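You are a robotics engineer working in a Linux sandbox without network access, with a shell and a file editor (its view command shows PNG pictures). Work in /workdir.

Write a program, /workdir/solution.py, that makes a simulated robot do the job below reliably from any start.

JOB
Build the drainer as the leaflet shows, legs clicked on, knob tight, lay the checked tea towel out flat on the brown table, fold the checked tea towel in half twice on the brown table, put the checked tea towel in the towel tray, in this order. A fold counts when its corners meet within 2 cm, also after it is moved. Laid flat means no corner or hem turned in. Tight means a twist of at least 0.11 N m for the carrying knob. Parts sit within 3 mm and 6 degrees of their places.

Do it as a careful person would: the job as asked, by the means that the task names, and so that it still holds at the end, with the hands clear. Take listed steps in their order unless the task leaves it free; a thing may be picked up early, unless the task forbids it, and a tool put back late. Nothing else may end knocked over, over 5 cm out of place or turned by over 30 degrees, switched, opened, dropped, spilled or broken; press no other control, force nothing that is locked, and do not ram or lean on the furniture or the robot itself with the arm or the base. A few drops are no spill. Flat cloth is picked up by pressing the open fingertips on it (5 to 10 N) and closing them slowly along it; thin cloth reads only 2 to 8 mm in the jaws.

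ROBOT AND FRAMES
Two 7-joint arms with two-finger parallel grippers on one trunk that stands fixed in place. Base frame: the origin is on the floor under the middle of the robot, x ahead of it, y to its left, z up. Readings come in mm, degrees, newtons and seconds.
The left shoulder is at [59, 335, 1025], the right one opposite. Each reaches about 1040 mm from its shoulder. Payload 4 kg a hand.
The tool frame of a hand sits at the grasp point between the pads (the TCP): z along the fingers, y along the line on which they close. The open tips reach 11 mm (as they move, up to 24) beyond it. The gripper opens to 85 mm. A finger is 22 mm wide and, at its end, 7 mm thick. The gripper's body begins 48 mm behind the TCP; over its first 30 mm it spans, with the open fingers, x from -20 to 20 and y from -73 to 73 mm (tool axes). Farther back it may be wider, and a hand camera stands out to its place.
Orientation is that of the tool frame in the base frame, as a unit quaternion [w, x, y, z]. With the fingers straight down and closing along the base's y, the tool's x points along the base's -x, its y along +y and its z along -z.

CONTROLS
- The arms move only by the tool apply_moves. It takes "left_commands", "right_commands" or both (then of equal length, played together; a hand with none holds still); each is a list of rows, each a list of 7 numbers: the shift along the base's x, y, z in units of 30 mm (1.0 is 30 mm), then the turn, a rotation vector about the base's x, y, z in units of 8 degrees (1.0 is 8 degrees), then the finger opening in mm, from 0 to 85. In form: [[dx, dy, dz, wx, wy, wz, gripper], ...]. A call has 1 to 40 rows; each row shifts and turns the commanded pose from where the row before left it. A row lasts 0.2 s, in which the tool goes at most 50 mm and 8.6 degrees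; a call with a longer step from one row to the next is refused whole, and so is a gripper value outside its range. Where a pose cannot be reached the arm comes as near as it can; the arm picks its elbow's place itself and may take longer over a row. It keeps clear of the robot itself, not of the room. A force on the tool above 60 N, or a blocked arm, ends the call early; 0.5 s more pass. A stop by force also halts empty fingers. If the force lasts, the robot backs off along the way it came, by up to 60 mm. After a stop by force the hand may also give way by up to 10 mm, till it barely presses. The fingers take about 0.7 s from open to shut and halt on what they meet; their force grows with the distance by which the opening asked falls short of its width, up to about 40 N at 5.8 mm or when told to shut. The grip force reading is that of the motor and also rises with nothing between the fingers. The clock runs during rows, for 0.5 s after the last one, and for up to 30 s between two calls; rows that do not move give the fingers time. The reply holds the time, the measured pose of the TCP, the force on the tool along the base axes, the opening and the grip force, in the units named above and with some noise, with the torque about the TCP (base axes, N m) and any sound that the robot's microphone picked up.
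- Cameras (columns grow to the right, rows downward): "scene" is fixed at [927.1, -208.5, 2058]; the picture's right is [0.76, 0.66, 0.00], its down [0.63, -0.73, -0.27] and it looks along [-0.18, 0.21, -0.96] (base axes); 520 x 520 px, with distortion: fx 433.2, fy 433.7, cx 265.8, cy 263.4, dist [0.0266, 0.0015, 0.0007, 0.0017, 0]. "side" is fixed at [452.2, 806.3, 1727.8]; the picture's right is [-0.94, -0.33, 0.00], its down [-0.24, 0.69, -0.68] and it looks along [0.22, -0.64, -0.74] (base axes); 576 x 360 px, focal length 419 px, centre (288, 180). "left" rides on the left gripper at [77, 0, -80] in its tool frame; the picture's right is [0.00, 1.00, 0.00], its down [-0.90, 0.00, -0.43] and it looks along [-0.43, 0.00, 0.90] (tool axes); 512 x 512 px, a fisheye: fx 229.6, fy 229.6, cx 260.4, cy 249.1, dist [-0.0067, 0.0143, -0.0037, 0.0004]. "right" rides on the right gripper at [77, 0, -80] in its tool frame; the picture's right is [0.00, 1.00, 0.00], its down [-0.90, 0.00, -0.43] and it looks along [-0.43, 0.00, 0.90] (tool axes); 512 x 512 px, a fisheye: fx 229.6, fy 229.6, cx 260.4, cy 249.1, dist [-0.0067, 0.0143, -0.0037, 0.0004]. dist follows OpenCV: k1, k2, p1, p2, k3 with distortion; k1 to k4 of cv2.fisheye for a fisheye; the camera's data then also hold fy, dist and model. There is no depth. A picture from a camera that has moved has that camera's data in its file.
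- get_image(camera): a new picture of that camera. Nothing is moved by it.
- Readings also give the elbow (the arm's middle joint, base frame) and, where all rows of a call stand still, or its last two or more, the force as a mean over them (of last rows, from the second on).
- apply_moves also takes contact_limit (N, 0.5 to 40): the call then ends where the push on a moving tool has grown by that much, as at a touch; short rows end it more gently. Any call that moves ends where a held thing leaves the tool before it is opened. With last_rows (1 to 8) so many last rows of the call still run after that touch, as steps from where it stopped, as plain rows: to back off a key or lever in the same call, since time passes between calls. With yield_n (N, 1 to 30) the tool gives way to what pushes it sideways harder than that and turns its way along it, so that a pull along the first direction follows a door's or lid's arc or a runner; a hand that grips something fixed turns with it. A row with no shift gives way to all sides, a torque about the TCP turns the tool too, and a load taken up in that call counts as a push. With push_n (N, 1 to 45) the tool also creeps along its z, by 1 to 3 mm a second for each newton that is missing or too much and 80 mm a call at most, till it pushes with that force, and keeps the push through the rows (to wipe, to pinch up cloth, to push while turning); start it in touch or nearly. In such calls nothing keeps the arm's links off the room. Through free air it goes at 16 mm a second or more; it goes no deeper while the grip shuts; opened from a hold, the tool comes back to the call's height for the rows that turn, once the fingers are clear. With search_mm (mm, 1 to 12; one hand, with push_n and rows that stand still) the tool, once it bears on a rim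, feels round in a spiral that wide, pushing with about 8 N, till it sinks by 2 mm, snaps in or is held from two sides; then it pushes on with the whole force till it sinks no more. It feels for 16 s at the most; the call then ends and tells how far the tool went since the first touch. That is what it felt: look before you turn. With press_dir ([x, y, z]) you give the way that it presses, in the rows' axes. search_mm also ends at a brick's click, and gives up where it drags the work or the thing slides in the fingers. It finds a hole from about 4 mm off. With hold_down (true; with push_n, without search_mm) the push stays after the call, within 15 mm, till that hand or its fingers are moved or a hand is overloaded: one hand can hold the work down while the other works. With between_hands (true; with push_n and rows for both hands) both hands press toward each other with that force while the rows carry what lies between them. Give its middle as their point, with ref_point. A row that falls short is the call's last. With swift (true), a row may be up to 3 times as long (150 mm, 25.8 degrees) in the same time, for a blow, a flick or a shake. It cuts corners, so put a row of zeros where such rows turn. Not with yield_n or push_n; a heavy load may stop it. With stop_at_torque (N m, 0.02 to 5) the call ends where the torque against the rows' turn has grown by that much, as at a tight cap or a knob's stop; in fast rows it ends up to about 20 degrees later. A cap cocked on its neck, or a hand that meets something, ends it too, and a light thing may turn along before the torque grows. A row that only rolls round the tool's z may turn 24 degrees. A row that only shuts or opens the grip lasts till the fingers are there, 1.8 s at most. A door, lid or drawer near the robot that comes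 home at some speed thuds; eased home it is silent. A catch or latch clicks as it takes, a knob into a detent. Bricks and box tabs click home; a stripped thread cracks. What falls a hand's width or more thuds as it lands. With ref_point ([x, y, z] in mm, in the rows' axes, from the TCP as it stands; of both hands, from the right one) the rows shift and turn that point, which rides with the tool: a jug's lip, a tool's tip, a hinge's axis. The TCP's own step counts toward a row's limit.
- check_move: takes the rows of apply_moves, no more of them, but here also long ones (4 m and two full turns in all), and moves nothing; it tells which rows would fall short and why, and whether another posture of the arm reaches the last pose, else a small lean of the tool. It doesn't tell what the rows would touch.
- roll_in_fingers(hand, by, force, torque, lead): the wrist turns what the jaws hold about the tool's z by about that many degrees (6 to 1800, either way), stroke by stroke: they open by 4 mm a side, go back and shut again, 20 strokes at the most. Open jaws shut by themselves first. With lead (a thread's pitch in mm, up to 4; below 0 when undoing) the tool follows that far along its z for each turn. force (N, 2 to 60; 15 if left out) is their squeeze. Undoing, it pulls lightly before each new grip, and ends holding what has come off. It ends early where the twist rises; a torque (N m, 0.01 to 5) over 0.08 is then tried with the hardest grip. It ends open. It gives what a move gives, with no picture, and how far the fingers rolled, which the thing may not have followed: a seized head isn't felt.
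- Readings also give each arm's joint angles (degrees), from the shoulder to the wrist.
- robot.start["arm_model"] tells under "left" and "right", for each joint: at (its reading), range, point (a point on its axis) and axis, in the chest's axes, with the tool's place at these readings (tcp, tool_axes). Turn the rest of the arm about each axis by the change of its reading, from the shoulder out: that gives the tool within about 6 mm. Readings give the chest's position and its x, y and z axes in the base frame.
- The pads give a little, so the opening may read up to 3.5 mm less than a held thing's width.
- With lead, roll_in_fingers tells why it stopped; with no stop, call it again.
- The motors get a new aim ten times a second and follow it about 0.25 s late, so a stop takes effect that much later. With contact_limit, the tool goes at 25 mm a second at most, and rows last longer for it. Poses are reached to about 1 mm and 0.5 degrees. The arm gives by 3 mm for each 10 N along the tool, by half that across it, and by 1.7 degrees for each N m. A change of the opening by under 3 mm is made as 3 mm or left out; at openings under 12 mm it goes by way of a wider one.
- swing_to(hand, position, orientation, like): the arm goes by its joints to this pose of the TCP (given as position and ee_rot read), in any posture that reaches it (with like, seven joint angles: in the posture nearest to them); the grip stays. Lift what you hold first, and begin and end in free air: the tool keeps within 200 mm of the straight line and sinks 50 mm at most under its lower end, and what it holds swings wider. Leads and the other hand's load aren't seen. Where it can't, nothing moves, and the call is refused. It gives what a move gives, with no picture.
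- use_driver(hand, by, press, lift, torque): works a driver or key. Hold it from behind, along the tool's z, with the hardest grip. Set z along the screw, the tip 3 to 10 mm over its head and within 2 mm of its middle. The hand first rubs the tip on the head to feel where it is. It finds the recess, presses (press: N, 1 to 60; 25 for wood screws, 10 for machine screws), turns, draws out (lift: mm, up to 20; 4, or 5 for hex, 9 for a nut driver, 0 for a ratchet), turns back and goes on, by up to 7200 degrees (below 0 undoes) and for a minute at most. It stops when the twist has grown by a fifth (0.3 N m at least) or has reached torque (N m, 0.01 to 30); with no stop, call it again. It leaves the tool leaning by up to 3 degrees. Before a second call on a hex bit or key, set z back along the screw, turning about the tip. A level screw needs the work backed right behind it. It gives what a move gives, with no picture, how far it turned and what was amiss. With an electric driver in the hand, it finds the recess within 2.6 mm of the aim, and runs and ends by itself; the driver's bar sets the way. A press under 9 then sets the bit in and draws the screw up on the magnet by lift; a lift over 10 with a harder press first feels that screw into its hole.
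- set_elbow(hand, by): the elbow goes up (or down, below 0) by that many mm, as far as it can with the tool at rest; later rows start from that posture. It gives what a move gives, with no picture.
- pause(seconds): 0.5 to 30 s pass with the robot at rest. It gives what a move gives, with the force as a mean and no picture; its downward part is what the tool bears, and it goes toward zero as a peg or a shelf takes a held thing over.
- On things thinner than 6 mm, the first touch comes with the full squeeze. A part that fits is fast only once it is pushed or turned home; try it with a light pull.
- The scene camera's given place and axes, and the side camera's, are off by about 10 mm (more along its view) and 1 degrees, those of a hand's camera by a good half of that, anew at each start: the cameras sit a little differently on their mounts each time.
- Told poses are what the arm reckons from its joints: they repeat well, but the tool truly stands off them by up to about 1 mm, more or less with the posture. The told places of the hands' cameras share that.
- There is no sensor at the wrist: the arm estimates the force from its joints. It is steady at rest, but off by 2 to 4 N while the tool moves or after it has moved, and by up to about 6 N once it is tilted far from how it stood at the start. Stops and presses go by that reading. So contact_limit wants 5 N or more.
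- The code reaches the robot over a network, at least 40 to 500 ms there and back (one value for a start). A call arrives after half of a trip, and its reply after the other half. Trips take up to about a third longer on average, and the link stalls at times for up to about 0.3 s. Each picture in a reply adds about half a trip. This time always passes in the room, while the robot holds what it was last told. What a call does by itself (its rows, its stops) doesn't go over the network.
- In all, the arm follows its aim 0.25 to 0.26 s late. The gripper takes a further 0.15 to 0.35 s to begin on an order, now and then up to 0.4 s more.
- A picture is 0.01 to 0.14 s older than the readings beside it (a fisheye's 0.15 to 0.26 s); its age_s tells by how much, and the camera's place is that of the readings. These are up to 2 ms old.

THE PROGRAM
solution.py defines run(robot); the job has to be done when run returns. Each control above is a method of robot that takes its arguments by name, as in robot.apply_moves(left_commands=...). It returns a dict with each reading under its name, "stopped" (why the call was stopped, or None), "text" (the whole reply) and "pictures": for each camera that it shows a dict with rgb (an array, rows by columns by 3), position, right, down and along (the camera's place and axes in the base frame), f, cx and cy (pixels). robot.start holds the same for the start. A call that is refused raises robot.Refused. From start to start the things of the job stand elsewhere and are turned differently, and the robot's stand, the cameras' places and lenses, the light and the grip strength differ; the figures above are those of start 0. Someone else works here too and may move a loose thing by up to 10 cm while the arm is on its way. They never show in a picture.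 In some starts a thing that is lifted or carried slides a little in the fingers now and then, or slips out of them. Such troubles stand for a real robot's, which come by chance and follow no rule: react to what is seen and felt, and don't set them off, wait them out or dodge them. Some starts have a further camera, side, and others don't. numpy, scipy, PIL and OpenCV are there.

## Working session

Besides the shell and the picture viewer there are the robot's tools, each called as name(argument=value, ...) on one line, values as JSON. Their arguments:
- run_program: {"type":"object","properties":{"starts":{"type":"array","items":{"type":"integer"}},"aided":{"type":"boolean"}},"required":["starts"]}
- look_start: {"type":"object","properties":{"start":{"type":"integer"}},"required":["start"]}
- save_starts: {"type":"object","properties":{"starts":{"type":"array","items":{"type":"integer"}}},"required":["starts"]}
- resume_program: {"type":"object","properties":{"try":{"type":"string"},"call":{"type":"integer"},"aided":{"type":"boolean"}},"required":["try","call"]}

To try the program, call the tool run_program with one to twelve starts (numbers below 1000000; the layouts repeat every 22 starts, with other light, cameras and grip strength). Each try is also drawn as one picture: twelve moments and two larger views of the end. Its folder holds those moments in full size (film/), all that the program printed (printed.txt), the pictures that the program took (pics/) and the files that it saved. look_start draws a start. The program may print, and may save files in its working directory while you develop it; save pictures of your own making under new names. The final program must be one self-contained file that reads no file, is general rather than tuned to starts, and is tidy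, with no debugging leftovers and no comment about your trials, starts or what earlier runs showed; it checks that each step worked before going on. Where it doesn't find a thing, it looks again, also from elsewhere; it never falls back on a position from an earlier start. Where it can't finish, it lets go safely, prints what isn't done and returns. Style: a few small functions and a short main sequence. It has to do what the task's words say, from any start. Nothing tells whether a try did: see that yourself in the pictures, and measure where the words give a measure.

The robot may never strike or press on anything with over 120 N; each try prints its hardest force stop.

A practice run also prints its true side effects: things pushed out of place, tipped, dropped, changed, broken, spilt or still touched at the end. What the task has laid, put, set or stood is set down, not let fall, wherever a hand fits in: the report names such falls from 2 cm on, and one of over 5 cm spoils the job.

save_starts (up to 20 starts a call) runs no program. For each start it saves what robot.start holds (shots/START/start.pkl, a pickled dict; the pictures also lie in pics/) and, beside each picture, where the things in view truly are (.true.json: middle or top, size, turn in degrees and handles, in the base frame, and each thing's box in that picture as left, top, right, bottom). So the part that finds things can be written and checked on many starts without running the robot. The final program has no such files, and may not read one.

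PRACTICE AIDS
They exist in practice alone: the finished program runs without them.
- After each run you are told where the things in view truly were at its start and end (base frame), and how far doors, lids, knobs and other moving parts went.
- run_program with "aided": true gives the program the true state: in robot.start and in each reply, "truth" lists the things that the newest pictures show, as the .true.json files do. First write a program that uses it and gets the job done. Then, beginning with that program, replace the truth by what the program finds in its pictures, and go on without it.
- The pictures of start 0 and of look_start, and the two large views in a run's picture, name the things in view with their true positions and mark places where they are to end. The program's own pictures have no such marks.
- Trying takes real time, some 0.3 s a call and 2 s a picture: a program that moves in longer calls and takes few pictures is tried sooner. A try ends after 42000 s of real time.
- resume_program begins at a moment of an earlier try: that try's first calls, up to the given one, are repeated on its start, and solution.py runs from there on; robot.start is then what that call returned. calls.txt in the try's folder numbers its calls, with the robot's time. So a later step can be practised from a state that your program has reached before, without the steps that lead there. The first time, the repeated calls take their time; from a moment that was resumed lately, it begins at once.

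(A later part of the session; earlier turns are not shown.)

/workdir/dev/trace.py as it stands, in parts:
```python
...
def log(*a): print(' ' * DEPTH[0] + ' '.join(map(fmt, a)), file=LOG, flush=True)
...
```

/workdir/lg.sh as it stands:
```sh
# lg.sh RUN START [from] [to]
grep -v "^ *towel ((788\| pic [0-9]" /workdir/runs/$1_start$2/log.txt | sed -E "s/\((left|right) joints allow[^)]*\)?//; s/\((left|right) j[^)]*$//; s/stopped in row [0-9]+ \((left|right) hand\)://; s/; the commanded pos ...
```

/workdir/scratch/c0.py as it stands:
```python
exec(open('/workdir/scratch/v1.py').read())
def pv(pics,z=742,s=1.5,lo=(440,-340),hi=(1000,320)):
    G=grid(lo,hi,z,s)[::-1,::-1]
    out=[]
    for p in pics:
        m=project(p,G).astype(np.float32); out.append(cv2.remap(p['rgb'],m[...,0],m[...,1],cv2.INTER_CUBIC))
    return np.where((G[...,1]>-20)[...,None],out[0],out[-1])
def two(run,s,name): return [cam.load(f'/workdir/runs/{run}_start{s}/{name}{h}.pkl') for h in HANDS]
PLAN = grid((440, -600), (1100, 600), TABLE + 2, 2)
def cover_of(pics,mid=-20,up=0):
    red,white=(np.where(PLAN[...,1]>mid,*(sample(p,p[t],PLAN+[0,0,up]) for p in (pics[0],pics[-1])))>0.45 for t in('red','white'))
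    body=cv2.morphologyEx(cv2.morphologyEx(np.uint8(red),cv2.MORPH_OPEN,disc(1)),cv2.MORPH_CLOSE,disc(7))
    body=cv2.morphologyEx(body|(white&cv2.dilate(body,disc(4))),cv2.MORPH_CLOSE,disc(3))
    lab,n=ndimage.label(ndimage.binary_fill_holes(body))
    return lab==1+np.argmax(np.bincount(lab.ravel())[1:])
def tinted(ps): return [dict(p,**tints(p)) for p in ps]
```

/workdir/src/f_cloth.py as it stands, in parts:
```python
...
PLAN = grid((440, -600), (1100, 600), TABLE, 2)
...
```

```bash
cd /workdir && cat > cl.sh <<'EOF'
# cl.sh RUN START : compact cloth log
python3 - $1 $2 <<'P'
import re,sys
out=[]
for l in open(f'/workdir/runs/{sys.argv[1]}_start{sys.argv[2]}/log.txt'):
    l=l.strip()
    if m:=re.match(r'SURVEY (\d+).* sides (\S+) area (\S+) blunt (\S+)',l): out.append(f'\nS{m[1]} {m[2]} a{m[3]} b{m[4]}')
    elif m:=re.match(r'TRUE survey (\S+) top (\d+) open (\S+) gaps (\S+)',l): out.append(f'top{m[2]} g{m[4]}')
    elif m:=re.match(r'TRUE hang.* gaps (\S+)',l): out.append('hang'+m[1])
    elif m:=re.match(r'> lay_by_hem .*> (\S+) (\S+)$',l): out.append(f'|hem{float(m[1]):.0f}/{m[2]}')
    elif m:=re.match(r'> (open_heap|fetch|smooth_strip|fold_lengthwise|lift_strip|grip_overhang|press_and_slide)',l): out.append('|'+m[1].split('_')[0])
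    elif m:=re.match(r'= stretch (\d+)',l): out.append('str'+m[1])
    elif m:=re.match(r'< (draw_over_table|lift_strip|pinch|put_in_tray) (False|\(\))',l): out.append(m[1][:5]+'-FAIL')
    elif m:=re.match(r'#\d+ (\d+)s ([lr]) \[(\d+)\S*?,(-?\d+).* w (\S+) F.*push_n:(8|12)',l): out.append(f'{m[2]}({m[3]},{m[4]})')
    elif m:=re.match(r'TIGHTEN (.*)',l): out.append('T'+re.sub(r'left|right|\.\d+(?=\))|[{}:]|0(?=,)','',m[1]).replace(' ','>'))
    elif re.search('DONE|FORCED|UNFIN|Error:|out of reach|overload|above 60',l): out.append('!!'+(l[:8]+'reach' if 'reach' in l else l[:60]))
print(' '.join(out))
P
EOF
for s in 135 136 137 146 147 148 149 151; do echo "== $s"; sh cl.sh 022 $s; done
```

```text
== 135

S1 (275,112,284,87) a0.179 b0.35 top797 g(157,51,199,181,337,149) |open l(791,103) r(780,-25) str419 
S2 (506,326,492,322) a0.888 b0.41 top763 g(511,582,320,338,611,489) |hem-1/1 l(799,215) r(800,-222) T(5.4,4),(6.8,3)>(2.4,36),(2.4,36) str421 
S3 (512,364,512,366) a1.018 b0.33 top754 g(513,630,367,368,631,513) |fold l(703,236) r(702,-249) 
S4 (510,184,516,184) a0.509 b0.29 top755 g(515,515,13,6,514,514) |lift r(688,-7) T(6.1,5)>(4.1,36) r(618,-7) 
S5 (358,177,303,273) a0.357 b0.39 top885 g(333,332,12,13,322,321) hang(18,25,9,12,21,27) 
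S6 (250,180,254,180) a0.257 b0.37 top780 g(13,15,3,57,65,67) 
S7 (256,184,246,176) a0.260 b0.36 top780 g(13,15,3,57,65,67) |hem-92/1 l(748,-119) r(555,-129) r(562,-123) str409 
S8 (282,336,458,380) a0.699 b0.34 top765 g(438,516,279,355,271,165) |hem-115/1 l(813,-110) r(521,2) !!#205 421reach !!#208 425reach !!#209 426reach r(526,2) !!#216 434reach !!#217 435reach r(531,4) !!#223 441reach pinch-FAIL !!#224 443reach !!#225 444reach !!#227 446reach !!#228 447reach !!#228 447reach 
S9 (412,2,410,105) a0.132 b0.38 top770 g(409,508,280,345,269,171) |hem-118/1 !!#234 452reach !!#234 452reach !!#235 453reach !!#235 453reach l(809,-109) r(531,4) !!#239 461reach !!#241 463reach !!#242 464reach !!#243 465reach r(539,-1) !!#245 468reach !!#249 471reach !!#250 472reach !!#251 473reach r(545,-5) !!#253 477reach !!#255 478reach !!#257 480reach pinch-FAIL !!#258 482reach !!#259 482reach !!#261 485reach !!#262 486reach !!#262 486reach 
S10 (409,2,372,73) a0.114 b0.36 top769 g(414,511,280,347,269,171) |hem-112/1 !!#268 491reach !!#268 491reach !!#269 492reach !!#269 492reach l(807,-107) r(545,-5) !!#273 498reach !!#275 500reach !!#276 501reach !!#277 502reach r(546,-6) !!#279 505reach !!#281 506reach !!#283 508reach !!#284 509reach !!#285 510reach r(546,-5) !!#287 513reach !!#289 514reach !!#291 517reach pinch-FAIL !!#292 518reach !!#293 519reach !!#295 521reach !!#296 523reach !!#296 523reach 
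S11 (385,8,405,35) a0.111 b0.34 top767 g(419,515,280,351,269,171) |hem-112/1 !!#302 528reach !!#302 528reach !!#303 531reach !!#303 531reach l(816,-101) r(552,-12) !!#310 544reach !!#311 545reach r(555,-14) !!#317 551reach !!#318 552reach !!#319 553reach r(561,-17) !!#325 560reach pinch-FAIL !!#326 561reach !!#327 562reach !!#329 564reach !!#330 566reach !!#330 566reach 
S12 (404,7,422,101) a0.122 b0.22 top770 g(414,512,281,345,267,174) |hem-120/1 !!#336 571reach !!#336 571reach l(818,-86) r(575,-26) !!#344 594reach !!#345 595reach l(816,-84) !!TimeoutError: cap
== 136

S1 (271,110,281,89) a0.174 b0.34 top797 g(157,51,199,181,337,149) |open l(788,104) T(6.0,4)>(4.0,42) l(791,94) r(779,-24) str390 
S2 (508,304,439,290) a0.786 b0.32 top763 g(513,565,297,349,576,433) |hem1/1 l(767,220) r(785,-216) T(1.6,43),(5.2,4)>(1.6,42),(2.4,43) str421 
S3 (506,364,504,360) a1.000 b0.32 top750 g(510,621,368,366,634,509) |fold l(709,216) r(702,-261) 
S4 (504,182,512,182) a0.500 b0.29 top751 g(514,510,5,3,516,512) |lift r(685,-21) T(4.8,7)>(4.8,6) r(615,-19) 
S5 (306,179,295,263) a0.311 b0.36 top885 g(329,326,5,7,324,321) hang(18,17,10,63,63,66) 
S6 (236,182,250,178) a0.243 b0.36 top766 g(23,20,3,73,95,93) 
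S7 (238,174,252,180) a0.244 b0.32 top766 g(23,20,3,73,95,93) |hem-88/1 l(740,-132) r(560,-153) str415 
S8 (303,261,458,401) a0.617 b0.43 top764 g(462,465,200,293,285,186) |hem-128/1 l(701,-41) r(533,-59) !!#211 445reach !!#211 445reach !!#212 446reach !!#212 446reach l(702,-43) r(531,-58) !!#219 457reach !!#219 457reach !!#220 467reach !!#220 467reach l(745,-87) r(533,-31) pinch-FAIL 
S9 (301,262,456,405) a0.615 b0.41 top764 g(462,465,200,293,285,186) |hem-128/1 !!#233 490reach !!#233 490reach !!#234 496reach !!#234 496reach l(739,-82) r(528,-40) !!#241 507reach !!#241 507reach !!#242 512reach !!#242 512reach l(768,-112) r(529,-14) !!#248 522reach !!#248 522reach !!#249 523reach !!#249 523reach !!#250 524reach !!#250 524reach l(776,-118) r(529,-12) !!#256 533reach !!#256 533reach pinch-FAIL !!#257 535reach !!#257 535reach 
S10 (342,2,383,152) a0.165 b0.41 top764 g(462,465,200,293,285,186) |hem-128/1 !!#263 541reach !!#263 541reach !!#264 542reach !!#264 542reach l(782,-126) r(532,-14) !!#270 552reach !!#270 552reach !!#271 554reach !!#271 554reach !!#272 555reach !!#272 555reach l(784,-128) r(536,-16) !!#279 567reach !!#279 567reach l(783,-128) r(541,-17) !!#286 577reach !!#286 577reach pinch-FAIL !!#287 579reach !!#287 579reach 
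S11 (341,2,386,154) a0.167 b0.45 top764 g(462,465,200,293,285,186) |hem-128/1 !!#293 585reach !!#293 585reach !!#294 586reach !!#294 586reach l(786,-132) r(542,-18) !!#300 595reach !!#300 595reach !!#301 596reach !!#301 596reach l(786,-131) r(545,-19) !!TimeoutError: cap
== 137

S1 (271,113,282,85) a0.168 b0.36 top797 g(157,51,199,181,337,149) |open l(790,102) r(779,-23) str418 
S2 (482,312,502,304) a0.852 b0.35 top756 g(484,577,340,320,603,494) |hem1/1 l(788,208) r(800,-206) str405 
S3 (508,368,508,350) a1.008 b0.36 top750 g(514,631,369,372,633,512) |hem-0/-1 l(526,223) r(528,-216) T(5.6,5),(2.4,44)>(2.0,20),(2.4,43) str424 T(2.0,19),(2.4,43)>(1.6,43),(2.4,43) 
S4 (512,368,486,364) a1.002 b0.32 top754 g(517,629,371,375,627,495) |hem0/1 l(842,214) r(835,-226) T(6.4,6),(2.4,44)>(1.6,43),(2.4,43) str424 
S5 (490,366,512,372) a1.004 b0.31 top749 g(511,631,373,369,634,514) |hem-0/-1 l(526,219) r(521,-220) T(5.2,5),(1.6,40)>(2.0,43),(1.6,40) str423 
S6 (512,370,482,356) a0.999 b0.34 top752 g(514,624,372,371,625,490) |hem-90/1 l(732,-226) r(520,-230) l(731,-218) str211 
S7 (382,254,381,304) a0.634 b0.37 top768 g(317,538,284,288,365,411) |hem-90/1 l(808,-117) r(532,-107) T(1.6,42),(6.0,6)>(1.6,42),(2.0,44) str271 
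S8 (377,343,323,372) a0.670 b0.32 top770 g(258,511,344,261,351,386) |hem-82/1 l(805,-124) r(548,-185) l(801,-119) str281 
S9 (299,255,416,344) a0.589 b0.44 top769 g(422,423,169,339,381,247) |hem-97/1 l(817,-106) r(520,-16) l(811,-101) draw_-FAIL 
S10 (206,150,244,229) a0.226 b0.45 top803 g(147,122,241,159,206,107) |hem-51/1 l(801,-22) r(747,-159) !!TimeoutError: cap
== 146

S1 (269,114,284,86) a0.175 b0.36 top797 g(157,51,199,181,337,149) |open l(788,102) r(778,-23) str408 
S2 (508,313,462,306) a0.847 b0.32 top768 g(515,595,332,305,566,461) |hem2/1 l(786,222) r(795,-210) str420 
S3 (506,362,510,362) a1.009 b0.33 top751 g(512,628,369,366,629,509) |fold l(699,225) r(704,-255) 
S4 (508,182,510,180) a0.504 b0.32 top751 g(514,512,8,3,513,511) |lift r(685,-15) r(615,-15) 
S5 (324,177,300,269) a0.350 b0.39 top885 g(334,331,9,16,318,315) hang(18,25,9,47,44,47) 
S6 (250,174,246,176) a0.245 b0.37 top768 g(18,22,4,52,68,71) 
S7 (252,176,250,170) a0.248 b0.38 top768 g(18,22,4,52,68,71) |hem-93/1 l(744,-125) r(556,-130) str419 
S8 (271,274,453,418) a0.646 b0.38 top769 g(442,467,290,345,280,123) |hem-122/1 !!#190 330reach !!#190 330reach l(727,-54) r(528,-44) !!#198 349reach !!#198 349reach !!#199 353reach !!#199 353reach l(780,-108) r(527,-4) !!#206 369reach !!#206 369reach l(788,-114) r(528,-2) pinch-FAIL !!#214 380reach !!#214 380reach 
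S9 (351,0,334,38) a0.079 b0.32 top769 g(437,467,291,344,278,124) |hem-108/1 !!#220 384reach !!#221 386reach l(786,-111) !!#223 387reach !!#225 388reach !!#227 390reach !!#228 391reach !!#229 392reach l(784,-110) !!#231 394reach !!#233 395reach !!#235 397reach !!#236 398reach l(769,-102) !!#242 409reach !!#243 410reach r(548,-8) !!#247 414reach !!#250 418reach !!#251 419reach r(567,-16) !!#253 422reach !!#255 422reach !!#257 425reach !!#258 426reach !!#259 427reach r(567,-16) !!#265 434reach pinch-FAIL !!#266 438reach !!#267 439reach !!#269 441reach !!#270 442reach !!#270 442reach 
S10 (287,2,257,80) a0.079 b0.24 top775 g(418,470,294,340,272,131) |hem-103/1 !!#276 446reach l(765,-60) r(590,-24) str181 
S11 (341,321,219,326) a0.535 b0.45 top776 g(213,326,306,92,304,389) |hem-18/-1 l(586,83) r(528,-61) T(1.5,34),(2.9,6)>(1.5,34),(2.1,35) draw_-FAIL 
S12 (284,174,316,56) a0.212 b0.41 top794 g(164,160,260,160,152,316) |hem-97/1 l(760,-149) r(734,-175) r(734,-168) r(736,-159) pinch-FAIL !!TimeoutError: cap
== 147
!!#3 13s lreach !!#3 13s rreach !!#9 38s lreach !!#9 38s rreach 
S1 (269,111,280,85) a0.171 b0.37 top797 g(157,51,199,181,337,149) |open l(788,100) r(776,-25) str414 
S2 (498,264,478,330) a0.844 b0.37 top764 g(500,565,302,264,494,405) |hem-0/1 l(784,243) r(798,-186) str419 
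S3 (508,366,510,364) a1.013 b0.33 top748 g(514,637,371,371,632,516) |fold l(699,239) r(704,-242) 
S4 (506,182,512,184) a0.505 b0.30 top752 g(516,517,7,3,514,515) |lift r(685,4) r(614,4) 
S5 (378,182,342,260) a0.357 b0.30 top892 g(321,321,6,3,319,319) hang(10,18,14,12,21,25) 
S6 (247,172,248,164) a0.242 b0.33 top777 g(3,4,2,3,5,5) 
S7 (250,178,252,158) a0.242 b0.33 top777 g(3,4,2,3,5,5) |hem-94/1 !!#163 300reach !!#164 301reach l(682,-7) !!#170 308reach !!#171 310reach !!#172 311reach l(687,-8) !!#178 320reach !!#179 321reach !!#180 322reach l(693,-14) !!#186 332reach pinch-FAIL !!#187 333reach !!#187 333reach 
S8 (256,104,252,156) a0.186 b0.36 top777 g(3,4,2,3,5,5) |hem-93/1 !!#193 338reach !!#194 340reach l(699,-14) !!#200 348reach !!#201 349reach !!#202 350reach l(704,-16) !!#208 358reach !!#209 359reach !!#210 361reach l(708,-20) !!#216 370reach pinch-FAIL !!#217 372reach !!#217 372reach 
S9 (255,104,252,160) a0.175 b0.36 top777 g(3,4,2,3,5,5) |hem-93/1 !!#223 377reach !!#224 378reach l(712,-20) !!#230 385reach !!#231 386reach !!#232 388reach l(716,-21) !!#238 396reach !!#239 397reach !!#240 398reach l(719,-24) !!#246 408reach pinch-FAIL !!#247 410reach !!#247 410reach 
S10 (254,104,252,142) a0.170 b0.36 top777 g(3,4,2,3,5,5) |hem-93/1 !!#253 415reach !!#254 416reach l(725,-27) !!#260 424reach !!#261 425reach !!#262 426reach l(727,-28) !!#268 435reach !!#269 436reach !!#270 437reach l(728,-30) !!#276 447reach pinch-FAIL !!#277 448reach !!#277 448reach 
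S11 (250,106,252,126) a0.169 b0.33 top777 g(3,4,2,3,5,5) |hem-93/1 !!#283 454reach !!#284 455reach l(731,-30) !!#290 463reach !!#291 464reach !!#292 465reach l(733,-31) !!#298 473reach !!#299 474reach !!#300 476reach l(734,-33) !!#306 484reach pinch-FAIL !!#307 485reach !!#307 485reach 
S12 (250,104,252,126) a0.169 b0.36 top777 g(3,4,2,3,5,5) |hem-93/1 !!#313 491reach !!#314 492reach l(737,-32) !!#320 500reach !!#321 502reach !!#322 503reach l(739,-32) !!#328 512reach !!#329 513reach !!#330 515reach l(740,-34) !!#336 524reach pinch-FAIL !!#337 526reach !!#337 526reach 
S13 (250,106,252,126) a0.169 b0.33 top777 g(3,4,2,3,5,5) |hem-93/1 !!#343 532reach !!#344 533reach l(742,-34) !!#350 540reach !!#351 542reach !!#352 543reach l(743,-35) !!#358 552reach !!#359 553reach !!#360 554reach l(743,-36) !!#366 562reach pinch-FAIL !!#367 564reach !!#367 564reach 
S14 (250,104,252,126) a0.169 b0.36 top777 g(3,4,2,3,5,5) |hem-93/1 !!#373 569reach !!#374 570reach l(745,-36) !!#380 579reach !!#381 580reach !!#382 581reach l(746,-37) !!#388 589reach !!#389 590reach !!#390 591reach l(747,-38) !!#396 599reach pinch-FAIL !!#397 601reach !!#397 601reach !!TimeoutError: cap
== 148

S1 (269,112,279,87) a0.174 b0.37 top797 g(157,51,199,181,337,149) |open l(790,99) r(782,-26) str265 
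S2 (309,305,316,256) a0.483 b0.36 top784 g(252,414,316,285,392,290) |hem-1/1 l(772,88) r(733,-157) str321 
S3 (373,366,366,330) a0.695 b0.38 top762 g(352,487,362,367,520,343) |hem-90/1 l(810,-118) r(549,-110) draw_-FAIL 
S4 (268,159,278,43) a0.197 b0.43 top788 g(152,152,254,113,57,197) |hem-41/1 l(874,12) T(8.5,13)>(6.8,26) l(867,9) l(860,6) T(6.5,9)>(5.2,43) r(741,-148) str221 
S5 (392,68,411,276) a0.377 b0.50 top781 g(247,361,309,126,332,486) |hem-96/1 !!#181 328reach !!#181 328reach !!#182 329reach !!#182 329reach l(623,89) r(559,-84) !!#189 338reach !!#189 338reach !!#190 339reach !!#190 339reach l(625,88) r(559,-84) !!#197 348reach !!#197 348reach !!#198 349reach !!#198 349reach l(627,86) r(559,-83) pinch-FAIL 
S6 (388,83,396,282) a0.378 b0.49 top781 g(247,361,309,126,332,486) |hem-96/1 !!#211 366reach !!#211 366reach l(619,92) r(562,-85) !!#219 376reach !!#219 376reach l(620,93) r(562,-85) !!#227 385reach !!#227 385reach l(620,92) r(562,-85) pinch-FAIL 
S7 (338,296,382,141) a0.376 b0.50 top781 g(247,361,309,126,332,486) |hem-90/1 !!#241 403reach !!#241 403reach l(632,83) r(574,-91) !!#249 412reach !!#249 412reach l(632,82) r(574,-92) !!#257 422reach !!#257 422reach !!#258 422reach !!#258 422reach l(635,81) r(574,-92) pinch-FAIL 
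S8 (388,55,423,282) a0.378 b0.49 top781 g(247,361,309,126,332,486) |hem-97/1 !!#271 438reach !!#271 438reach l(619,92) r(557,-78) !!#279 449reach !!#279 449reach !!#280 450reach !!#280 450reach l(638,77) r(557,-78) !!#287 460reach !!#287 460reach !!#288 465reach !!#288 465reach l(659,60) r(557,-72) !!#294 475reach !!#294 475reach pinch-FAIL 
S9 (340,298,380,141) a0.378 b0.50 top781 g(247,361,309,126,332,486) |hem-90/1 !!#301 482reach !!#301 482reach l(624,88) r(575,-87) !!#308 492reach !!#308 492reach !!#309 493reach !!#309 493reach !!#310 493reach !!#310 493reach l(644,72) r(576,-87) !!#317 504reach !!#317 504reach !!#318 505reach !!#318 505reach l(664,55) r(579,-86) !!#322 512reach !!#322 512reach pinch-FAIL 
S10 (388,48,431,284) a0.375 b0.49 top781 g(247,361,309,126,332,486) |hem-97/1 !!#331 522reach !!#331 522reach !!#332 523reach !!#332 523reach l(622,90) r(555,-76) !!#339 533reach !!#339 533reach l(635,80) r(556,-75) !!#346 541reach !!#346 541reach !!#347 542reach !!#347 542reach !!#348 544reach !!#348 544reach l(651,66) r(556,-74) !!#354 554reach !!#354 554reach pinch-FAIL 
S11 (390,85,395,280) a0.378 b0.50 top781 g(247,361,309,126,332,486) |hem-95/1 !!#361 562reach !!#361 562reach !!#362 565reach !!#362 565reach l(624,88) r(563,-81) !!#368 572reach !!#368 572reach !!#369 573reach !!#369 573reach !!#370 573reach !!#370 573reach l(643,72) r(563,-80) !!#377 583reach !!#377 583reach !!#378 584reach !!#378 584reach l(662,57) r(564,-76) !!#384 592reach !!#384 592reach pinch-FAIL 
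S12 (390,88,392,280) a0.377 b0.50 top781 g(247,361,309,126,332,486) |hem-95/1 !!#391 599reach !!#391 599reach !!TimeoutError: cap
== 149

S1 (271,112,280,87) a0.174 b0.36 top797 g(157,51,199,181,337,149) |open l(787,103) r(776,-24) str419 
S2 (507,311,454,318) a0.844 b0.36 top768 g(513,575,305,302,576,467) |hem3/1 l(767,223) r(800,-206) T(2.3,15),(2.0,33)>(2.0,47),(2.0,32) str420 
S3 (512,368,508,358) a1.006 b0.30 top748 g(515,631,364,372,631,512) |fold l(701,217) r(703,-264) 
S4 (508,184,508,182) a0.503 b0.31 top750 g(515,514,9,3,514,513) |lift r(684,-19) r(613,-18) 
S5 (330,178,308,267) a0.334 b0.33 top883 g(338,335,9,13,326,323) hang(13,22,11,14,15,16) 
S6 (256,182,252,172) a0.248 b0.34 top761 g(7,13,7,15,16,21) 
S7 (256,184,252,174) a0.249 b0.33 top761 g(7,13,7,15,16,21) |press 
S8 (248,186,252,156) a0.244 b0.38 top762 g(6,14,9,16,16,22) |grip hang(57,81,25,16,52,74) 
S9 (242,179,229,154) a0.223 b0.31 top776 g(60,87,27,17,49,76) !!DONE 
S10 (230,186,235,154) a0.200 b0.30 top776 g(60,87,27,17,49,76) |fetch r(690,-420) 
S11 (321,136,292,103) a0.249 b0.44 top807 g(121,126,99,100,221,203) |hem-16/1 l(852,62) r(765,-192) str284 
S12 (308,193,452,338) a0.578 b0.40 top773 g(411,378,57,232,329,275) |hem-22/-1 l(717,177) r(565,-172) l(719,170) str371 
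S13 (399,314,410,353) a0.810 b0.44 top769 g(384,513,195,321,427,419) |hem4/1 l(777,189) r(818,-151) l(773,181) str339 !!TimeoutError: cap
== 151

S1 (271,113,282,85) a0.174 b0.35 top797 g(157,51,199,181,337,148) |open l(788,102) r(778,-22) str407 
S2 (484,331,436,324) a0.825 b0.33 top774 g(475,562,335,329,573,448) |hem1/1 l(789,232) r(797,-183) T(2.5,36),(4.8,4)>(2.5,37),(1.5,37) str403 
S3 (488,356,506,354) a0.986 b0.35 top758 g(480,596,359,355,624,511) |hem0/-1 l(528,233) r(526,-212) l(533,226) l(538,220) str426 
S4 (508,292,502,363) a0.914 b0.37 top758 g(503,625,370,329,592,497) |hem5/1 l(797,250) r(828,-178) str419 
S5 (506,364,506,362) a1.002 b0.32 top757 g(511,630,368,369,627,508) |fold l(697,237) r(706,-240) 
S6 (508,182,506,182) a0.499 b0.32 top759 g(513,515,6,7,509,511) |lift r(684,5) T(5.5,4)>(4.0,36) r(614,4) 
S7 (317,178,347,206) a0.316 b0.40 top889 g(319,319,6,14,307,308) hang(43,56,29,17,51,61) 
S8 (237,204,232,178) a0.254 b0.31 top773 g(61,63,6,10,64,65) 
S9 (243,200,234,170) a0.252 b0.31 top773 g(61,63,6,10,64,65) |hem-93/1 l(748,-94) T(2.8,6)>(2.5,37) r(577,-105) T(2.5,36),(2.8,4)>(2.5,36),(2.5,36) str424 
S10 (278,184,451,420) a0.531 b0.49 top770 g(458,183,353,229,402,75) |hem-126/1 !!#264 532reach !!#264 532reach l(743,-51) r(540,-25) !!#272 549reach !!#272 549reach !!#273 555reach !!#273 555reach l(768,-81) r(540,-11) !!#280 564reach !!#280 564reach !!#281 568reach !!#281 568reach l(781,-92) r(543,-3) !!#287 576reach !!#287 576reach pinch-FAIL !!#288 578reach !!#288 578reach 
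S11 (338,6,399,170) a0.180 b0.28 top770 g(458,183,353,229,402,75) |hem-126/1 !!#294 584reach !!#294 584reach !!#295 585reach !!#295 585reach l(791,-102) r(545,-3) !!#301 593reach !!#301 593reach !!#302 595reach !!#302 595reach !!#303 596reach !!#303 596reach l(795,-106) r(549,-5) !!TimeoutError: cap
```

```bash
cd /workdir/scratch && python3 sv.py 022 135:6 136:6 146:6 147:6 149:6 151:8 149:8 149:9 135:8 136:8 146:8 151:10; cd ..; for s in 135 136 146 147 149 151; do echo == $s; sh lg.sh 022 $s | sed -n '/> lift_strip/,/< fold_twice/p' | grep -v "^ *[<>]" | sed -E 's/ +/ /g; s/F \[[^]]*\]//; s/\{[^}]*\}//; s/top [0-9]+ open.*//' | grep "TRUE\|push\|TIGHT\|middle\| r " | tr '\n' '|' | cut -c1-1900; echo; done
```

```text
== 135
 = middle_line ([522,-7.1],[708,-7.8],-0.22)| #126 254s r [685.7,-7.9,785.3] w 50.0/0 | #127 255s r [686.2,-8.1,763.4] w 50.0/0  | #128 265s r [688.4,-7.6,765.8] w 7.5/11  | #129 266s r [685.4,-8.2,775.3] w 6.1/5 | #130 268s r [685.6,-8,775.4] w 4.1/37 | TIGHTEN  {right:(4.10,36.80)}| TRUE gather ((560,239,741),(549,-256,742),(548,-256,755),(553,239,743)) | #132 269s r [687,-7.7,767.9] w 4.1/37 | #133 271s r [687.2,-7.8,768.7] w 20.1/0 | #134 273s r [613.9,-8.3,773.6] w 76.2/0 | #135 274s r [614.8,-7.2,756.6] w 76.2/0  | #136 281s r [618,-7,766] w 3.7/37  | #137 282s r [614.6,-7.3,776.3] w 3.7/37 | TRUE gather ((561,217,741),(544,-225,743),(543,-223,756),(553,207,743)) | #139 284s r [615.1,-7.5,873.9] w 3.7/37 | TRUE survey ((549,160,741),(535,-173,743),(534,-172,755),(541,149,743)) | #144 293s r [455.4,-47,1043.7] w 3.7/37 | #145 294s r [455.6,-46.9,1043.5] w 3.7/37 | TRUE hang ((438,-85,786),(447,-101,788),(445,-109,792),(440,-83,798)) | #148 299s r [737.3,-48,777.3] w 3.7/37 | #149 300s r [737.3,-48.1,776] w 22.4/0 | #150 302s r [775,-48.2,801.1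] w 22.4/0 | #151 306s r [550.6,-47.8,1019.9] w 85.3/0 | TRUE survey ((523,-134,747),(531,-144,743),(530,-146,741),(538,-79,748)) |

== 136
 = middle_line ([520,-20.2],[704,-21.6],-0.45)| #136 286s r [681.7,-20.4,785.8] w 49.9/0 | #137 288s r [681.5,-21.4,763.3] w 49.9/0  | #138 296s r [685.1,-21.6,765.6] w 4.8/7  | #139 297s r [682,-21.6,774.3] w 4.8/7 | #140 303s r [682.2,-21.8,774.2] w 4.8/7 | #141 309s r [682.2,-21.8,774.2] w 4.8/7 | TIGHTEN  {right:(4.80,6.70)}| TRUE gather ((549,223,741),(546,-269,741),(544,-265,744),(545,226,742)) | #143 311s r [682.6,-21.5,766] w 4.8/7 | #144 313s r [682.6,-21.6,766.3] w 19.9/0 | #145 315s r [611,-21.4,774.8] w 76.0/0 | #146 316s r [611.6,-20.8,756.5] w 76.0/0  | #147 321s r [615.1,-19.4,766] w 4.8/26  | #148 322s r [612.4,-20.4,774.1] w 4.0/43 | TRUE gather ((552,195,741),(547,-243,741),(544,-240,744),(549,197,742)) | #150 325s r [612.2,-21.2,874.9] w 4.0/43 | TRUE survey ((556,141,741),(534,-188,741),(531,-185,744),(550,136,742)) | #155 333s r [453.4,-62.4,1044.9] w 4.0/43 | #156 335s r [453.7,-62.3,1044.4] w 4.0/43 | TRUE hang ((435,-122,790),(453,-122,790),(449,-126,799),(445,-60,798)) | #159 340s r [738,-63.2,777.5] w 4.0/43 | #160 342s r [738.1,-63.2,777] w 22.1/0 | #161 343s r [774.9,-63,801.5] w 22.1/0 | #162 347s r [549.9,-62.3,1019.5] w 85.2/0 | TRUE survey ((524,-150,743),(532,-172,743),(532,-169,741),(519,-77,747)) |

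== 146
 = middle_line ([520,-16.3],[706,-16.7],-0.11)| #125 224s r [683.3,-16.7,785.4] w 50.4/0 | #126 225s r [683.3,-16.4,764] w 50.4/0  | #127 230s r [685.6,-15.2,766.3] w 5.1/23  | #128 231s r [683.7,-17,776.7] w 5.1/23 | TRUE gather ((558,228,741),(550,-265,741),(547,-263,750),(555,228,743)) | #130 232s r [683.5,-16.4,766.8] w 5.1/23 | #131 234s r [683.5,-16.6,766.8] w 19.9/0 | #132 236s r [613.1,-16,777.7] w 76.8/0 | #133 237s r [612.8,-16.8,756.4] w 76.8/0  | #134 242s r [615.2,-15.8,766.2] w 5.1/22  | #135 244s r [612.6,-16.4,777.5] w 4.0/35 | TRUE gather ((557,199,741),(549,-236,741),(545,-233,750),(555,188,743)) | #137 245s r [613.2,-17.2,874.3] w 4.0/35 | TRUE survey ((560,147,741),(540,-187,741),(537,-184,750),(555,131,743)) | #142 253s r [455.1,-54.6,1043.7] w 4.0/34 | #143 254s r [455.1,-54.5,1043.8] w 4.0/35 | TRUE hang ((431,-104,787),(447,-113,788),(450,-119,795),(464,-74,802)) | #146 259s r [737.8,-54.9,778.1] w 4.0/35 | #147 260s r [737.7,-55.6,776.5] w 22.0/0 | #148 262s r [775.1,-55.2,802.3] w 22.0/0 | #149 265s r [550.9,-55.6,1019.7] w 84.7/0 | TRUE survey ((518,-129,745),(527,-145,743),(529,-148,741),(526,-77,747)) |

== 147
 = middle_line ([518.1,1.5],[706.1,3.3],0.56)| #129 248s r [684.5,3.3,786.1] w 50.4/0 | #130 249s r [683.1,3.3,763.5] w 50.4/0  | #131 253s r [685.8,4.2,766.1] w 4.0/34  | #132 254s r [683,2.6,773.8] w 4.0/33 | TRUE gather ((542,251,741),(554,-246,741),(548,-248,742),(541,249,743)) | #134 255s r [683.9,3.6,766.3] w 4.0/34 | #135 256s r [684.4,3.4,766] w 19.4/0 | #136 258s r [611.5,1.3,774.8] w 76.7/0 | #137 260s r [611.8,2.9,756.2] w 76.7/1  | #138 265s r [614.2,4.4,766] w 4.3/30  | #139 266s r [611.7,3.2,777.1] w 4.3/30 | TRUE gather ((543,218,741),(555,-211,741),(549,-212,742),(543,216,743)) | #141 268s r [611.6,3.3,874.2] w 4.3/29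 | TRUE survey ((546,164,741),(556,-157,741),(550,-157,742),(545,162,743)) | #146 276s r [454.3,-39.3,1043.5] w 4.0/29 | #147 277s r [454.6,-39.2,1043.8] w 4.0/29 | TRUE hang ((467,-70,786),(473,-62,788),(484,-71,792),(460,-78,792)) | #150 282s r [737.7,-38.9,775.6] w 4.0/29 | #151 284s r [737.4,-38.7,776.7] w 22.0/0 | #152 285s r [773.8,-38.4,801.1] w 22.0/0 | #153 289s r [551.2,-37.8,1019.2] w 85.0/0 | TRUE survey ((524,-113,744),(526,-110,743),(526,-111,741),(526,-115,745)) |

== 149
 = middle_line ([518,-20.2],[704,-19.8],0.11)| #125 286s r [682.4,-19.8,787.3] w 50.5/0 | #126 287s r [682.3,-20,763.9] w 50.5/0  | #127 292s r [684.7,-19.2,766.4] w 3.5/40  | #128 293s r [681.9,-20.3,777] w 3.5/40 | TRUE gather ((543,228,741),(548,-268,741),(547,-267,750),(541,227,742)) | #130 295s r [682.6,-19.8,766.6] w 3.5/40 | #131 297s r [681.9,-20,766.6] w 19.7/0 | #132 299s r [611.3,-19.9,778.3] w 76.0/0 | #133 301s r [611.1,-19.8,756.9] w 76.3/0  | #134 307s r [613.3,-18,766.4] w 3.5/47  | #135 309s r [611,-20.4,777.6] w 3.5/47 | TRUE gather ((543,203,741),(544,-242,741),(543,-240,750),(539,194,743)) | #137 311s r [610.9,-19.9,875] w 3.5/48 | TRUE survey ((536,147,741),(534,-191,741),(533,-188,750),(530,135,743)) | #142 320s r [454.7,-62,1044.3] w 3.5/48 | #143 321s r [454.9,-62,1044.1] w 3.5/48 | TRUE hang ((424,-111,788),(437,-112,788),(444,-116,796),(430,-109,801)) | #146 327s r [739.1,-62.3,777.9] w 3.5/48 | #147 329s r [737.7,-62.1,776.9] w 21.5/0 | #148 331s r [774.9,-62.2,801.7] w 21.5/0 | #149 335s r [550.8,-61.5,1020.1] w 85.3/0 | TRUE survey ((523,-157,750),(529,-161,747),(530,-165,741),(532,-145,748)) |

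== 151
 = middle_line ([522,3.5],[704,3.5],0.00)| #196 394s r [681.8,3.5,786.2] w 50.0/0 | #197 395s r [681,3.8,764.7] w 50.0/0  | #198 405s r [684,5.2,766.9] w 5.5/6  | #199 406s r [681.4,4.7,776.9] w 5.5/5 | #200 407s r [681.4,3.3,777] w 4.0/37 | TIGHTEN  {right:(4.00,36.70)}| TRUE gather ((550,250,741),(559,-242,741),(555,-244,746),(543,246,742)) | #202 409s r [682,3.9,767.1] w 4.0/37 | #203 410s r [682,4.4,767] w 19.5/0 | #204 412s r [613.1,3.2,778.3] w 76.0/0 | #205 414s r [612.8,2.5,757.2] w 76.0/1  | #206 418s r [614.9,4.5,767.1] w 3.2/34  | #207 419s r [612,2.6,778.5] w 3.2/37 | TRUE gather ((553,221,741),(551,-208,741),(548,-208,747),(547,215,743)) | #209 421s r [612.1,2.9,874.4] w 3.2/37 | TRUE survey ((567,171,741),(536,-147,741),(533,-147,747),(558,160,743)) | #214 429s r [456.1,-38.7,1044.4] w 3.2/37 | #215 430s r [456,-38.7,1044.2] w 3.2/36 | TRUE hang ((434,-66,783),(433,-102,808),(462,-106,812),(437,-53,794)) | #218 436s r [738.2,-38.9,777.8] w 3.2/37 | #219 437s r [737.9,-38.9,776.7] w 22.5/0 | #220 439s r [774.4,-39,802.3] w 22.5/0 | #221 443s r [550.9,-38.2,1019.6] w 85.2/0 | TRUE survey ((515,-73,741),(547,-125,743),(553,-124,741),(522,-66,743)) |
```

View /workdir/v/m.png

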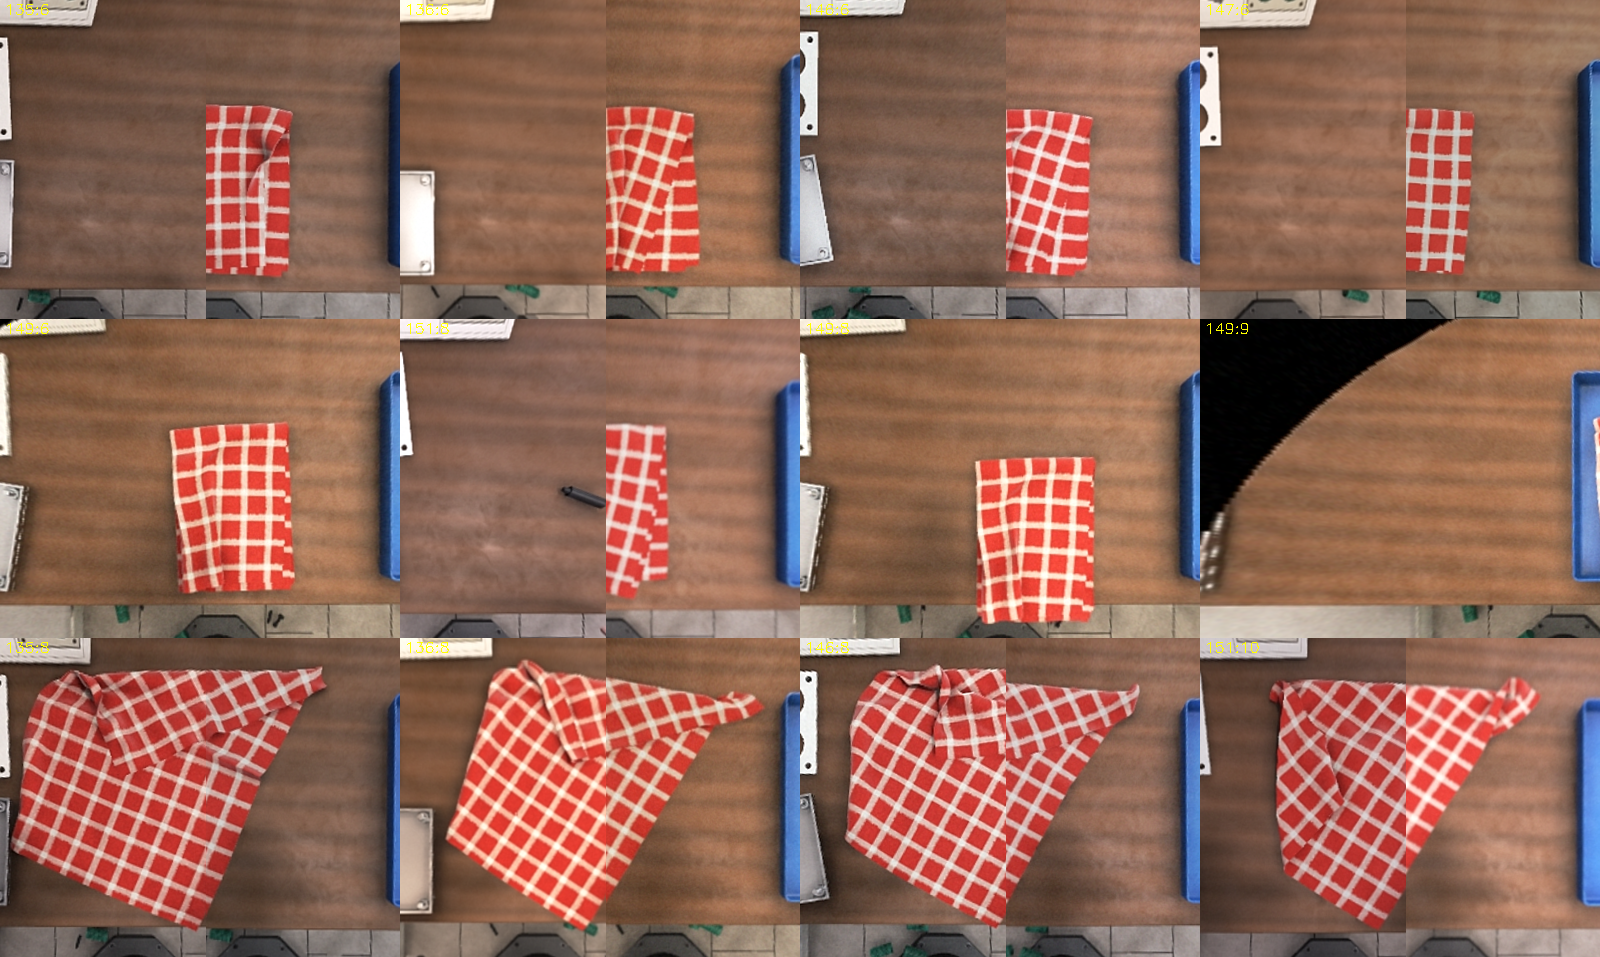

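```bash
cd /workdir
sh lg.sh 022 146 | grep -n "fit_mount\|lay_of_the_land\|< calibrate" | cut -c1-250; sh lg.sh 022 146 | sed -n '/> fold_lengthwise/,/> lift_strip/p' | tail -12 | cut -c1-200; sed -n '112,124p' runs/022_start146/calls.txt | cut -c1-150; grep "SURVEY 4" runs/022_start146/log.txt; sh lg.sh 022 134 | sed -n '/FORCED/,$p' | grep -v "= standing" | cut -c1-170 | head -90
```

```text
28: = fit_mount ([-6.5,2.1,4.7,-0.4,-0.9,0],[608.1,363.1,756,9.8],0.94)
29:< calibrate [608.1,363.1,756,9.8]
30:> lay_of_the_land  [608.1,363.1,756,9.8]
44:  = fit_mount ([-1.2,1.2,-9.1,-0.1,-0.1,0.1],[695.4,-420.1,770,0.1],0.70)
45: < calibrate [695.4,-420.1,770,0.1]
48:< lay_of_the_land L(495.7,-15.7,[695.4,-420.1,770,0.1])
  #114 210s r [700.4,-256.5,774.7] w 2.5/35 F [-0.2,0.2,1.1]
  TRUE carry_between ((533,238,741),(534,-276,741),(531,-274,749),(530,237,743)) top 765 open 0.49 gaps (514,512,8,3,513,511)
  #116 211s l [700.3,224.9,774] w 16.3/0 F [1.1,1.9,-1.1]
  #116 211s r [700.2,-256.5,774.4] w 16.3/0 F [0,0.3,0.6]
  #117 212s l [699.9,225.2,844.3] w 16.3/0 F [0.3,0.1,-1.5]
  #117 212s r [700.4,-256.8,844.5] w 16.3/0 F [-0.1,-0.4,-0.6]
  > string_out
 #118 216s l [550.1,134.8,1019.7] w 84.7/0 F [0.7,0.8,-1.4]
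 #118 216s r [550.5,-164.6,1020.1] w 85.1/0 F [0.7,1.3,1.3]
 TRUE survey ((533,238,741),(534,-276,741),(531,-274,749),(530,237,743)) top 751 open 0.5 gaps (514,512,8,3,513,511)
 = is_rectangle True
 > lift_strip   <198000>
112 203.3 s apply_moves
113 203.4 s get_image
114 210.0 s apply_moves
115 210.1 s get_image
116 211.3 s apply_moves
117 212.5 s apply_moves
118 216.1 s apply_moves
119 217.2 s pause
120 217.2 s get_image
121 218.4 s pause
122 218.5 s get_image
123 218.8 s get_image
124 220.2 s apply_moves
 SURVEY 4 pic 36 head -0.23 ((714,234),(532,238),(532,-272),(712,-274)) sides (508,182,510,180) area 0.504 blunt 0.32 ymax 238.00
  FORCED DROP leg
  #32 41s l [634.7,167.4,928.5] w 16.0/33 F [-2.2,1,-1.4]
  #33 42s l [634.6,167.5,928.6] w 31.5/0 F [-1.8,-1.4,-1.1]
  #34 43s l [634.6,167.5,928.5] w 31.5/0 F [-1.9,-1.5,-1]
  #35 44s l [633.9,167.8,943.9] w 31.5/0 F [-2.5,-1.2,-1.6]
  > stand_up  leg [616.9,394.1,756,-3.6]
   > find_fallen  leg [616.9,394.1,756,-3.6]
    #36 46s l [565.1,190.9,958.4] w 31.5/0 F [-2.2,-0.5,-2.3]
    = fallen [692.9,113.9,748,275]
    #39 49s l [619.5,140.4,939.6] w 31.5/0 F [-1.7,-1.1,-3.1]
    = fallen [692.9,114.1,748,275]
    #42 52s l [548,138.5,939.3] w 31.5/0 F [-0.8,-0.6,0.4]
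   < find_fallen ([692.9,114.1,748,275],<104>)
   = best_grasp [694.1,100.3,749,95,-9.3,-30.9]
   #45 56s l [698.7,112.1,890.6] w 31.5/0 F [-1.8,-0.3,-0.9]
   #46 58s l [715.2,118.7,825.1] w 31.5/1 F [-1.2,1,1.7]   the arm was blocked (hand on something outside)
   #47 60s l [715.5,118.2,825.6] w 31.5/0 F [-0.6,-0.6,3.1] {contact_limit:7}  TOUCH's line
   = lower 46.96
   #48 61s l [715.1,117.6,829] w 8.8/33 F [-1.1,-2.5,4.9]
   #49 62s l [714.9,117.5,828.8] w 31.9/0 F [-0.4,-2.5,-1]
   #50 63s l [714,118.3,887.1] w 31.9/0 F [-1.5,-2.7,-0.7]
   > find_fallen  leg [616.9,394.1,756,-3.6]
    #51 66s l [639.5,131.6,958.8] w 31.9/0 F [-1.7,-0.6,-1.5]
    = fallen None
    #54 68s l [647.5,134.6,959.1] w 31.9/0 F [-2.3,-1.4,-0.3]
    = fallen None
    #57 71s l [499.9,140.9,958.9] w 31.9/0 F [-2.4,-1.1,-1.3]
    = fallen [586.3,145.1,748,55]
    #60 74s l [513.8,171.6,939] w 31.9/0 F [-0.4,-1.1,0.3]
    = fallen [585.8,144.9,748,55]
    #63 77s l [548.9,139.4,939.2] w 31.9/0 F [-1.7,-0.1,-2.4]
   < find_fallen ([585.8,144.9,748,55],<104>)
   = best_grasp [593.7,156.2,743,55,19.7,-13.8]
   #66 82s l [585.8,161.8,891.7] w 31.9/0 F [-1.9,-0.6,-2.1]
   #67 84s l [594.1,156.3,798.8] w 41.2/14 F [2.7,-6.2,17.5]
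   #68 85s l [596.3,154.9,796] w 42.8/20 F [-3.3,-0.3,1.4] {contact_limit:7}  TOUCH's line
   = lower 22.43
   #69 86s l [596.4,154.8,796.1] w 42.8/20 F [-3.3,-0.3,1.6]
   #70 86s l [596.4,154.8,796.1] w 42.8/20 F [-3.3,-0.2,1.6]
   #71 87s l [596.3,154.3,861] w 32.8/0 F [-0.6,-1.7,-1.2]   the held thing left the tool
   > find_fallen  leg [616.9,394.1,756,-3.6]
    #72 91s l [532.5,173.6,959.3] w 31.9/0 F [0.9,-1.4,-1.2]
    = fallen [588.4,140.8,748,45]
    #75 93s l [515.2,167.3,939.1] w 31.9/0 F [-1.4,-1.2,-0.1]
    = fallen [588.4,141,748,45]
    #78 96s l [547.7,138.3,938.6] w 31.9/0 F [-1,0.1,-2.1]
   < find_fallen ([588.4,141,748,45],<104>)
   = best_grasp [598.2,150.7,746,225,27.6,-6.4]
   #81 100s l [587.2,154.2,891.6] w 31.9/0 F [-2.7,-0.2,-0.1]
   #82 101s l [586.9,153.1,786.5] w 31.9/0 F [-2.1,-2.3,-0.6]
   #83 103s l [588.1,153,782.1] w 31.9/0 F [-2.7,-0.7,0] {contact_limit:7}  TOUCH's line
   = lower 6.08
   #84 104s l [586.6,153.3,781.6] w 0.0/26 F [-2.1,-0.1,-0.5]
   #85 105s l [587.7,152.6,782.7] w 31.9/0 F [-1.2,-3,1.9]
   #86 106s l [587.3,153.8,891.2] w 31.9/0 F [-2.9,0.1,-2.7]
   > find_fallen  leg [616.9,394.1,756,-3.6]
    #87 109s l [525.3,176.1,958] w 31.9/0 F [-0.6,-0.1,-1.1]
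    = fallen [563.4,151.8,748,45]
    #90 111s l [490.2,178.1,938.6] w 31.9/0 F [0.1,0.3,-2.2]
    = fallen [564,152.2,748,45]
    #93 114s l [549.1,139.2,938.4] w 31.9/0 F [-1,0.6,-0.2]
   < find_fallen ([564,152.2,748,45],<100>)
   = best_grasp [573.7,161.9,746,225,6.4,-27.6]
   #96 118s l [571.5,172.8,891.2] w 31.9/0 F [-3.2,-0.9,0.6]
   #97 119s l [571.3,173.8,786.2] w 31.9/0 F [-3.1,-1.3,-0.5]
   #98 121s l [570.7,173.5,771.5] w 31.9/0 F [-0.3,-1.5,-2.5] {contact_limit:7}  TOUCH's line
   = lower -4.65
   #99 122s l [570.9,173.3,771.7] w 14.7/33 F [-1.3,-1.7,-0.3]
   #100 124s l [571.4,172.5,906] w 14.7/33 F [-2.1,-2,-1.3]
   > set_aside  leg [0,0,783.8,165,72.9,-19.5] <100>
    #101 128s l [540.6,186.9,897.2] w 14.7/33 F [-2.6,-2.3,-0.5]   (left hand out of reach, approached as far as the arm can: row 10 (row 10: joint 4 at its end (1 is at 
    #102 129s l [541.8,187.1,893.1] w 14.7/33 F [-1,-1.9,-1.1] {contact_limit:7}  (left hand out of reach, approached as far as the arm can: row 2 (row 2: joint 4 at its 
    = lower 97.49
    #103 130s l [541.8,187,893.2] w 32.3/0 F [-0.8,-1.7,-1.1]
    #104 131s l [541.9,186.6,908.3] w 32.3/0 F [-1.4,-2.1,-1.7]
  > pick_up  leg [616.9,394.1,756,-3.6]
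   > find_part  leg [616.9,394.1,756,-3.6]
    #105 134s l [545.4,192,959.3] w 32.3/0 F [-3.4,-2.3,-2.1]
    #108 136s l [501.7,186.2,939.2] w 32.3/0 F [-1.1,-1.4,-0.4]
   < find_part ([569,160,740,0],<96>)
   = best_grasp [569,160,776,171.1,0,-0]
   #111 140s l [569.2,159.7,861] w 32.3/0 F [-0.7,0.1,-1.8]
   = fit leg [569,160,740,0] ([575.1,157.9,740,0],0.26) 0.13
   #114 142s l [568.9,160.1,894.8] w 32.3/0 F [-1.2,-1.2,-2.5]
   > find_part  leg [616.9,394.1,756,-3.6]
    #115 143s l [545.7,192,958.9] w 32.3/0 F [-1.5,-0.9,-1.8]
    #118 146s l [501.3,186.8,939.6] w 32.3/0 F [-2.7,-0.4,1.2]
   < find_part ([568.9,160.7,740,0],<96>)
   = best_grasp [568.9,160.7,776,171.1,0,-0]
   #121 148s l [569.3,160.8,859.6] w 32.3/0 F [-1.3,-1,-0.8]
```

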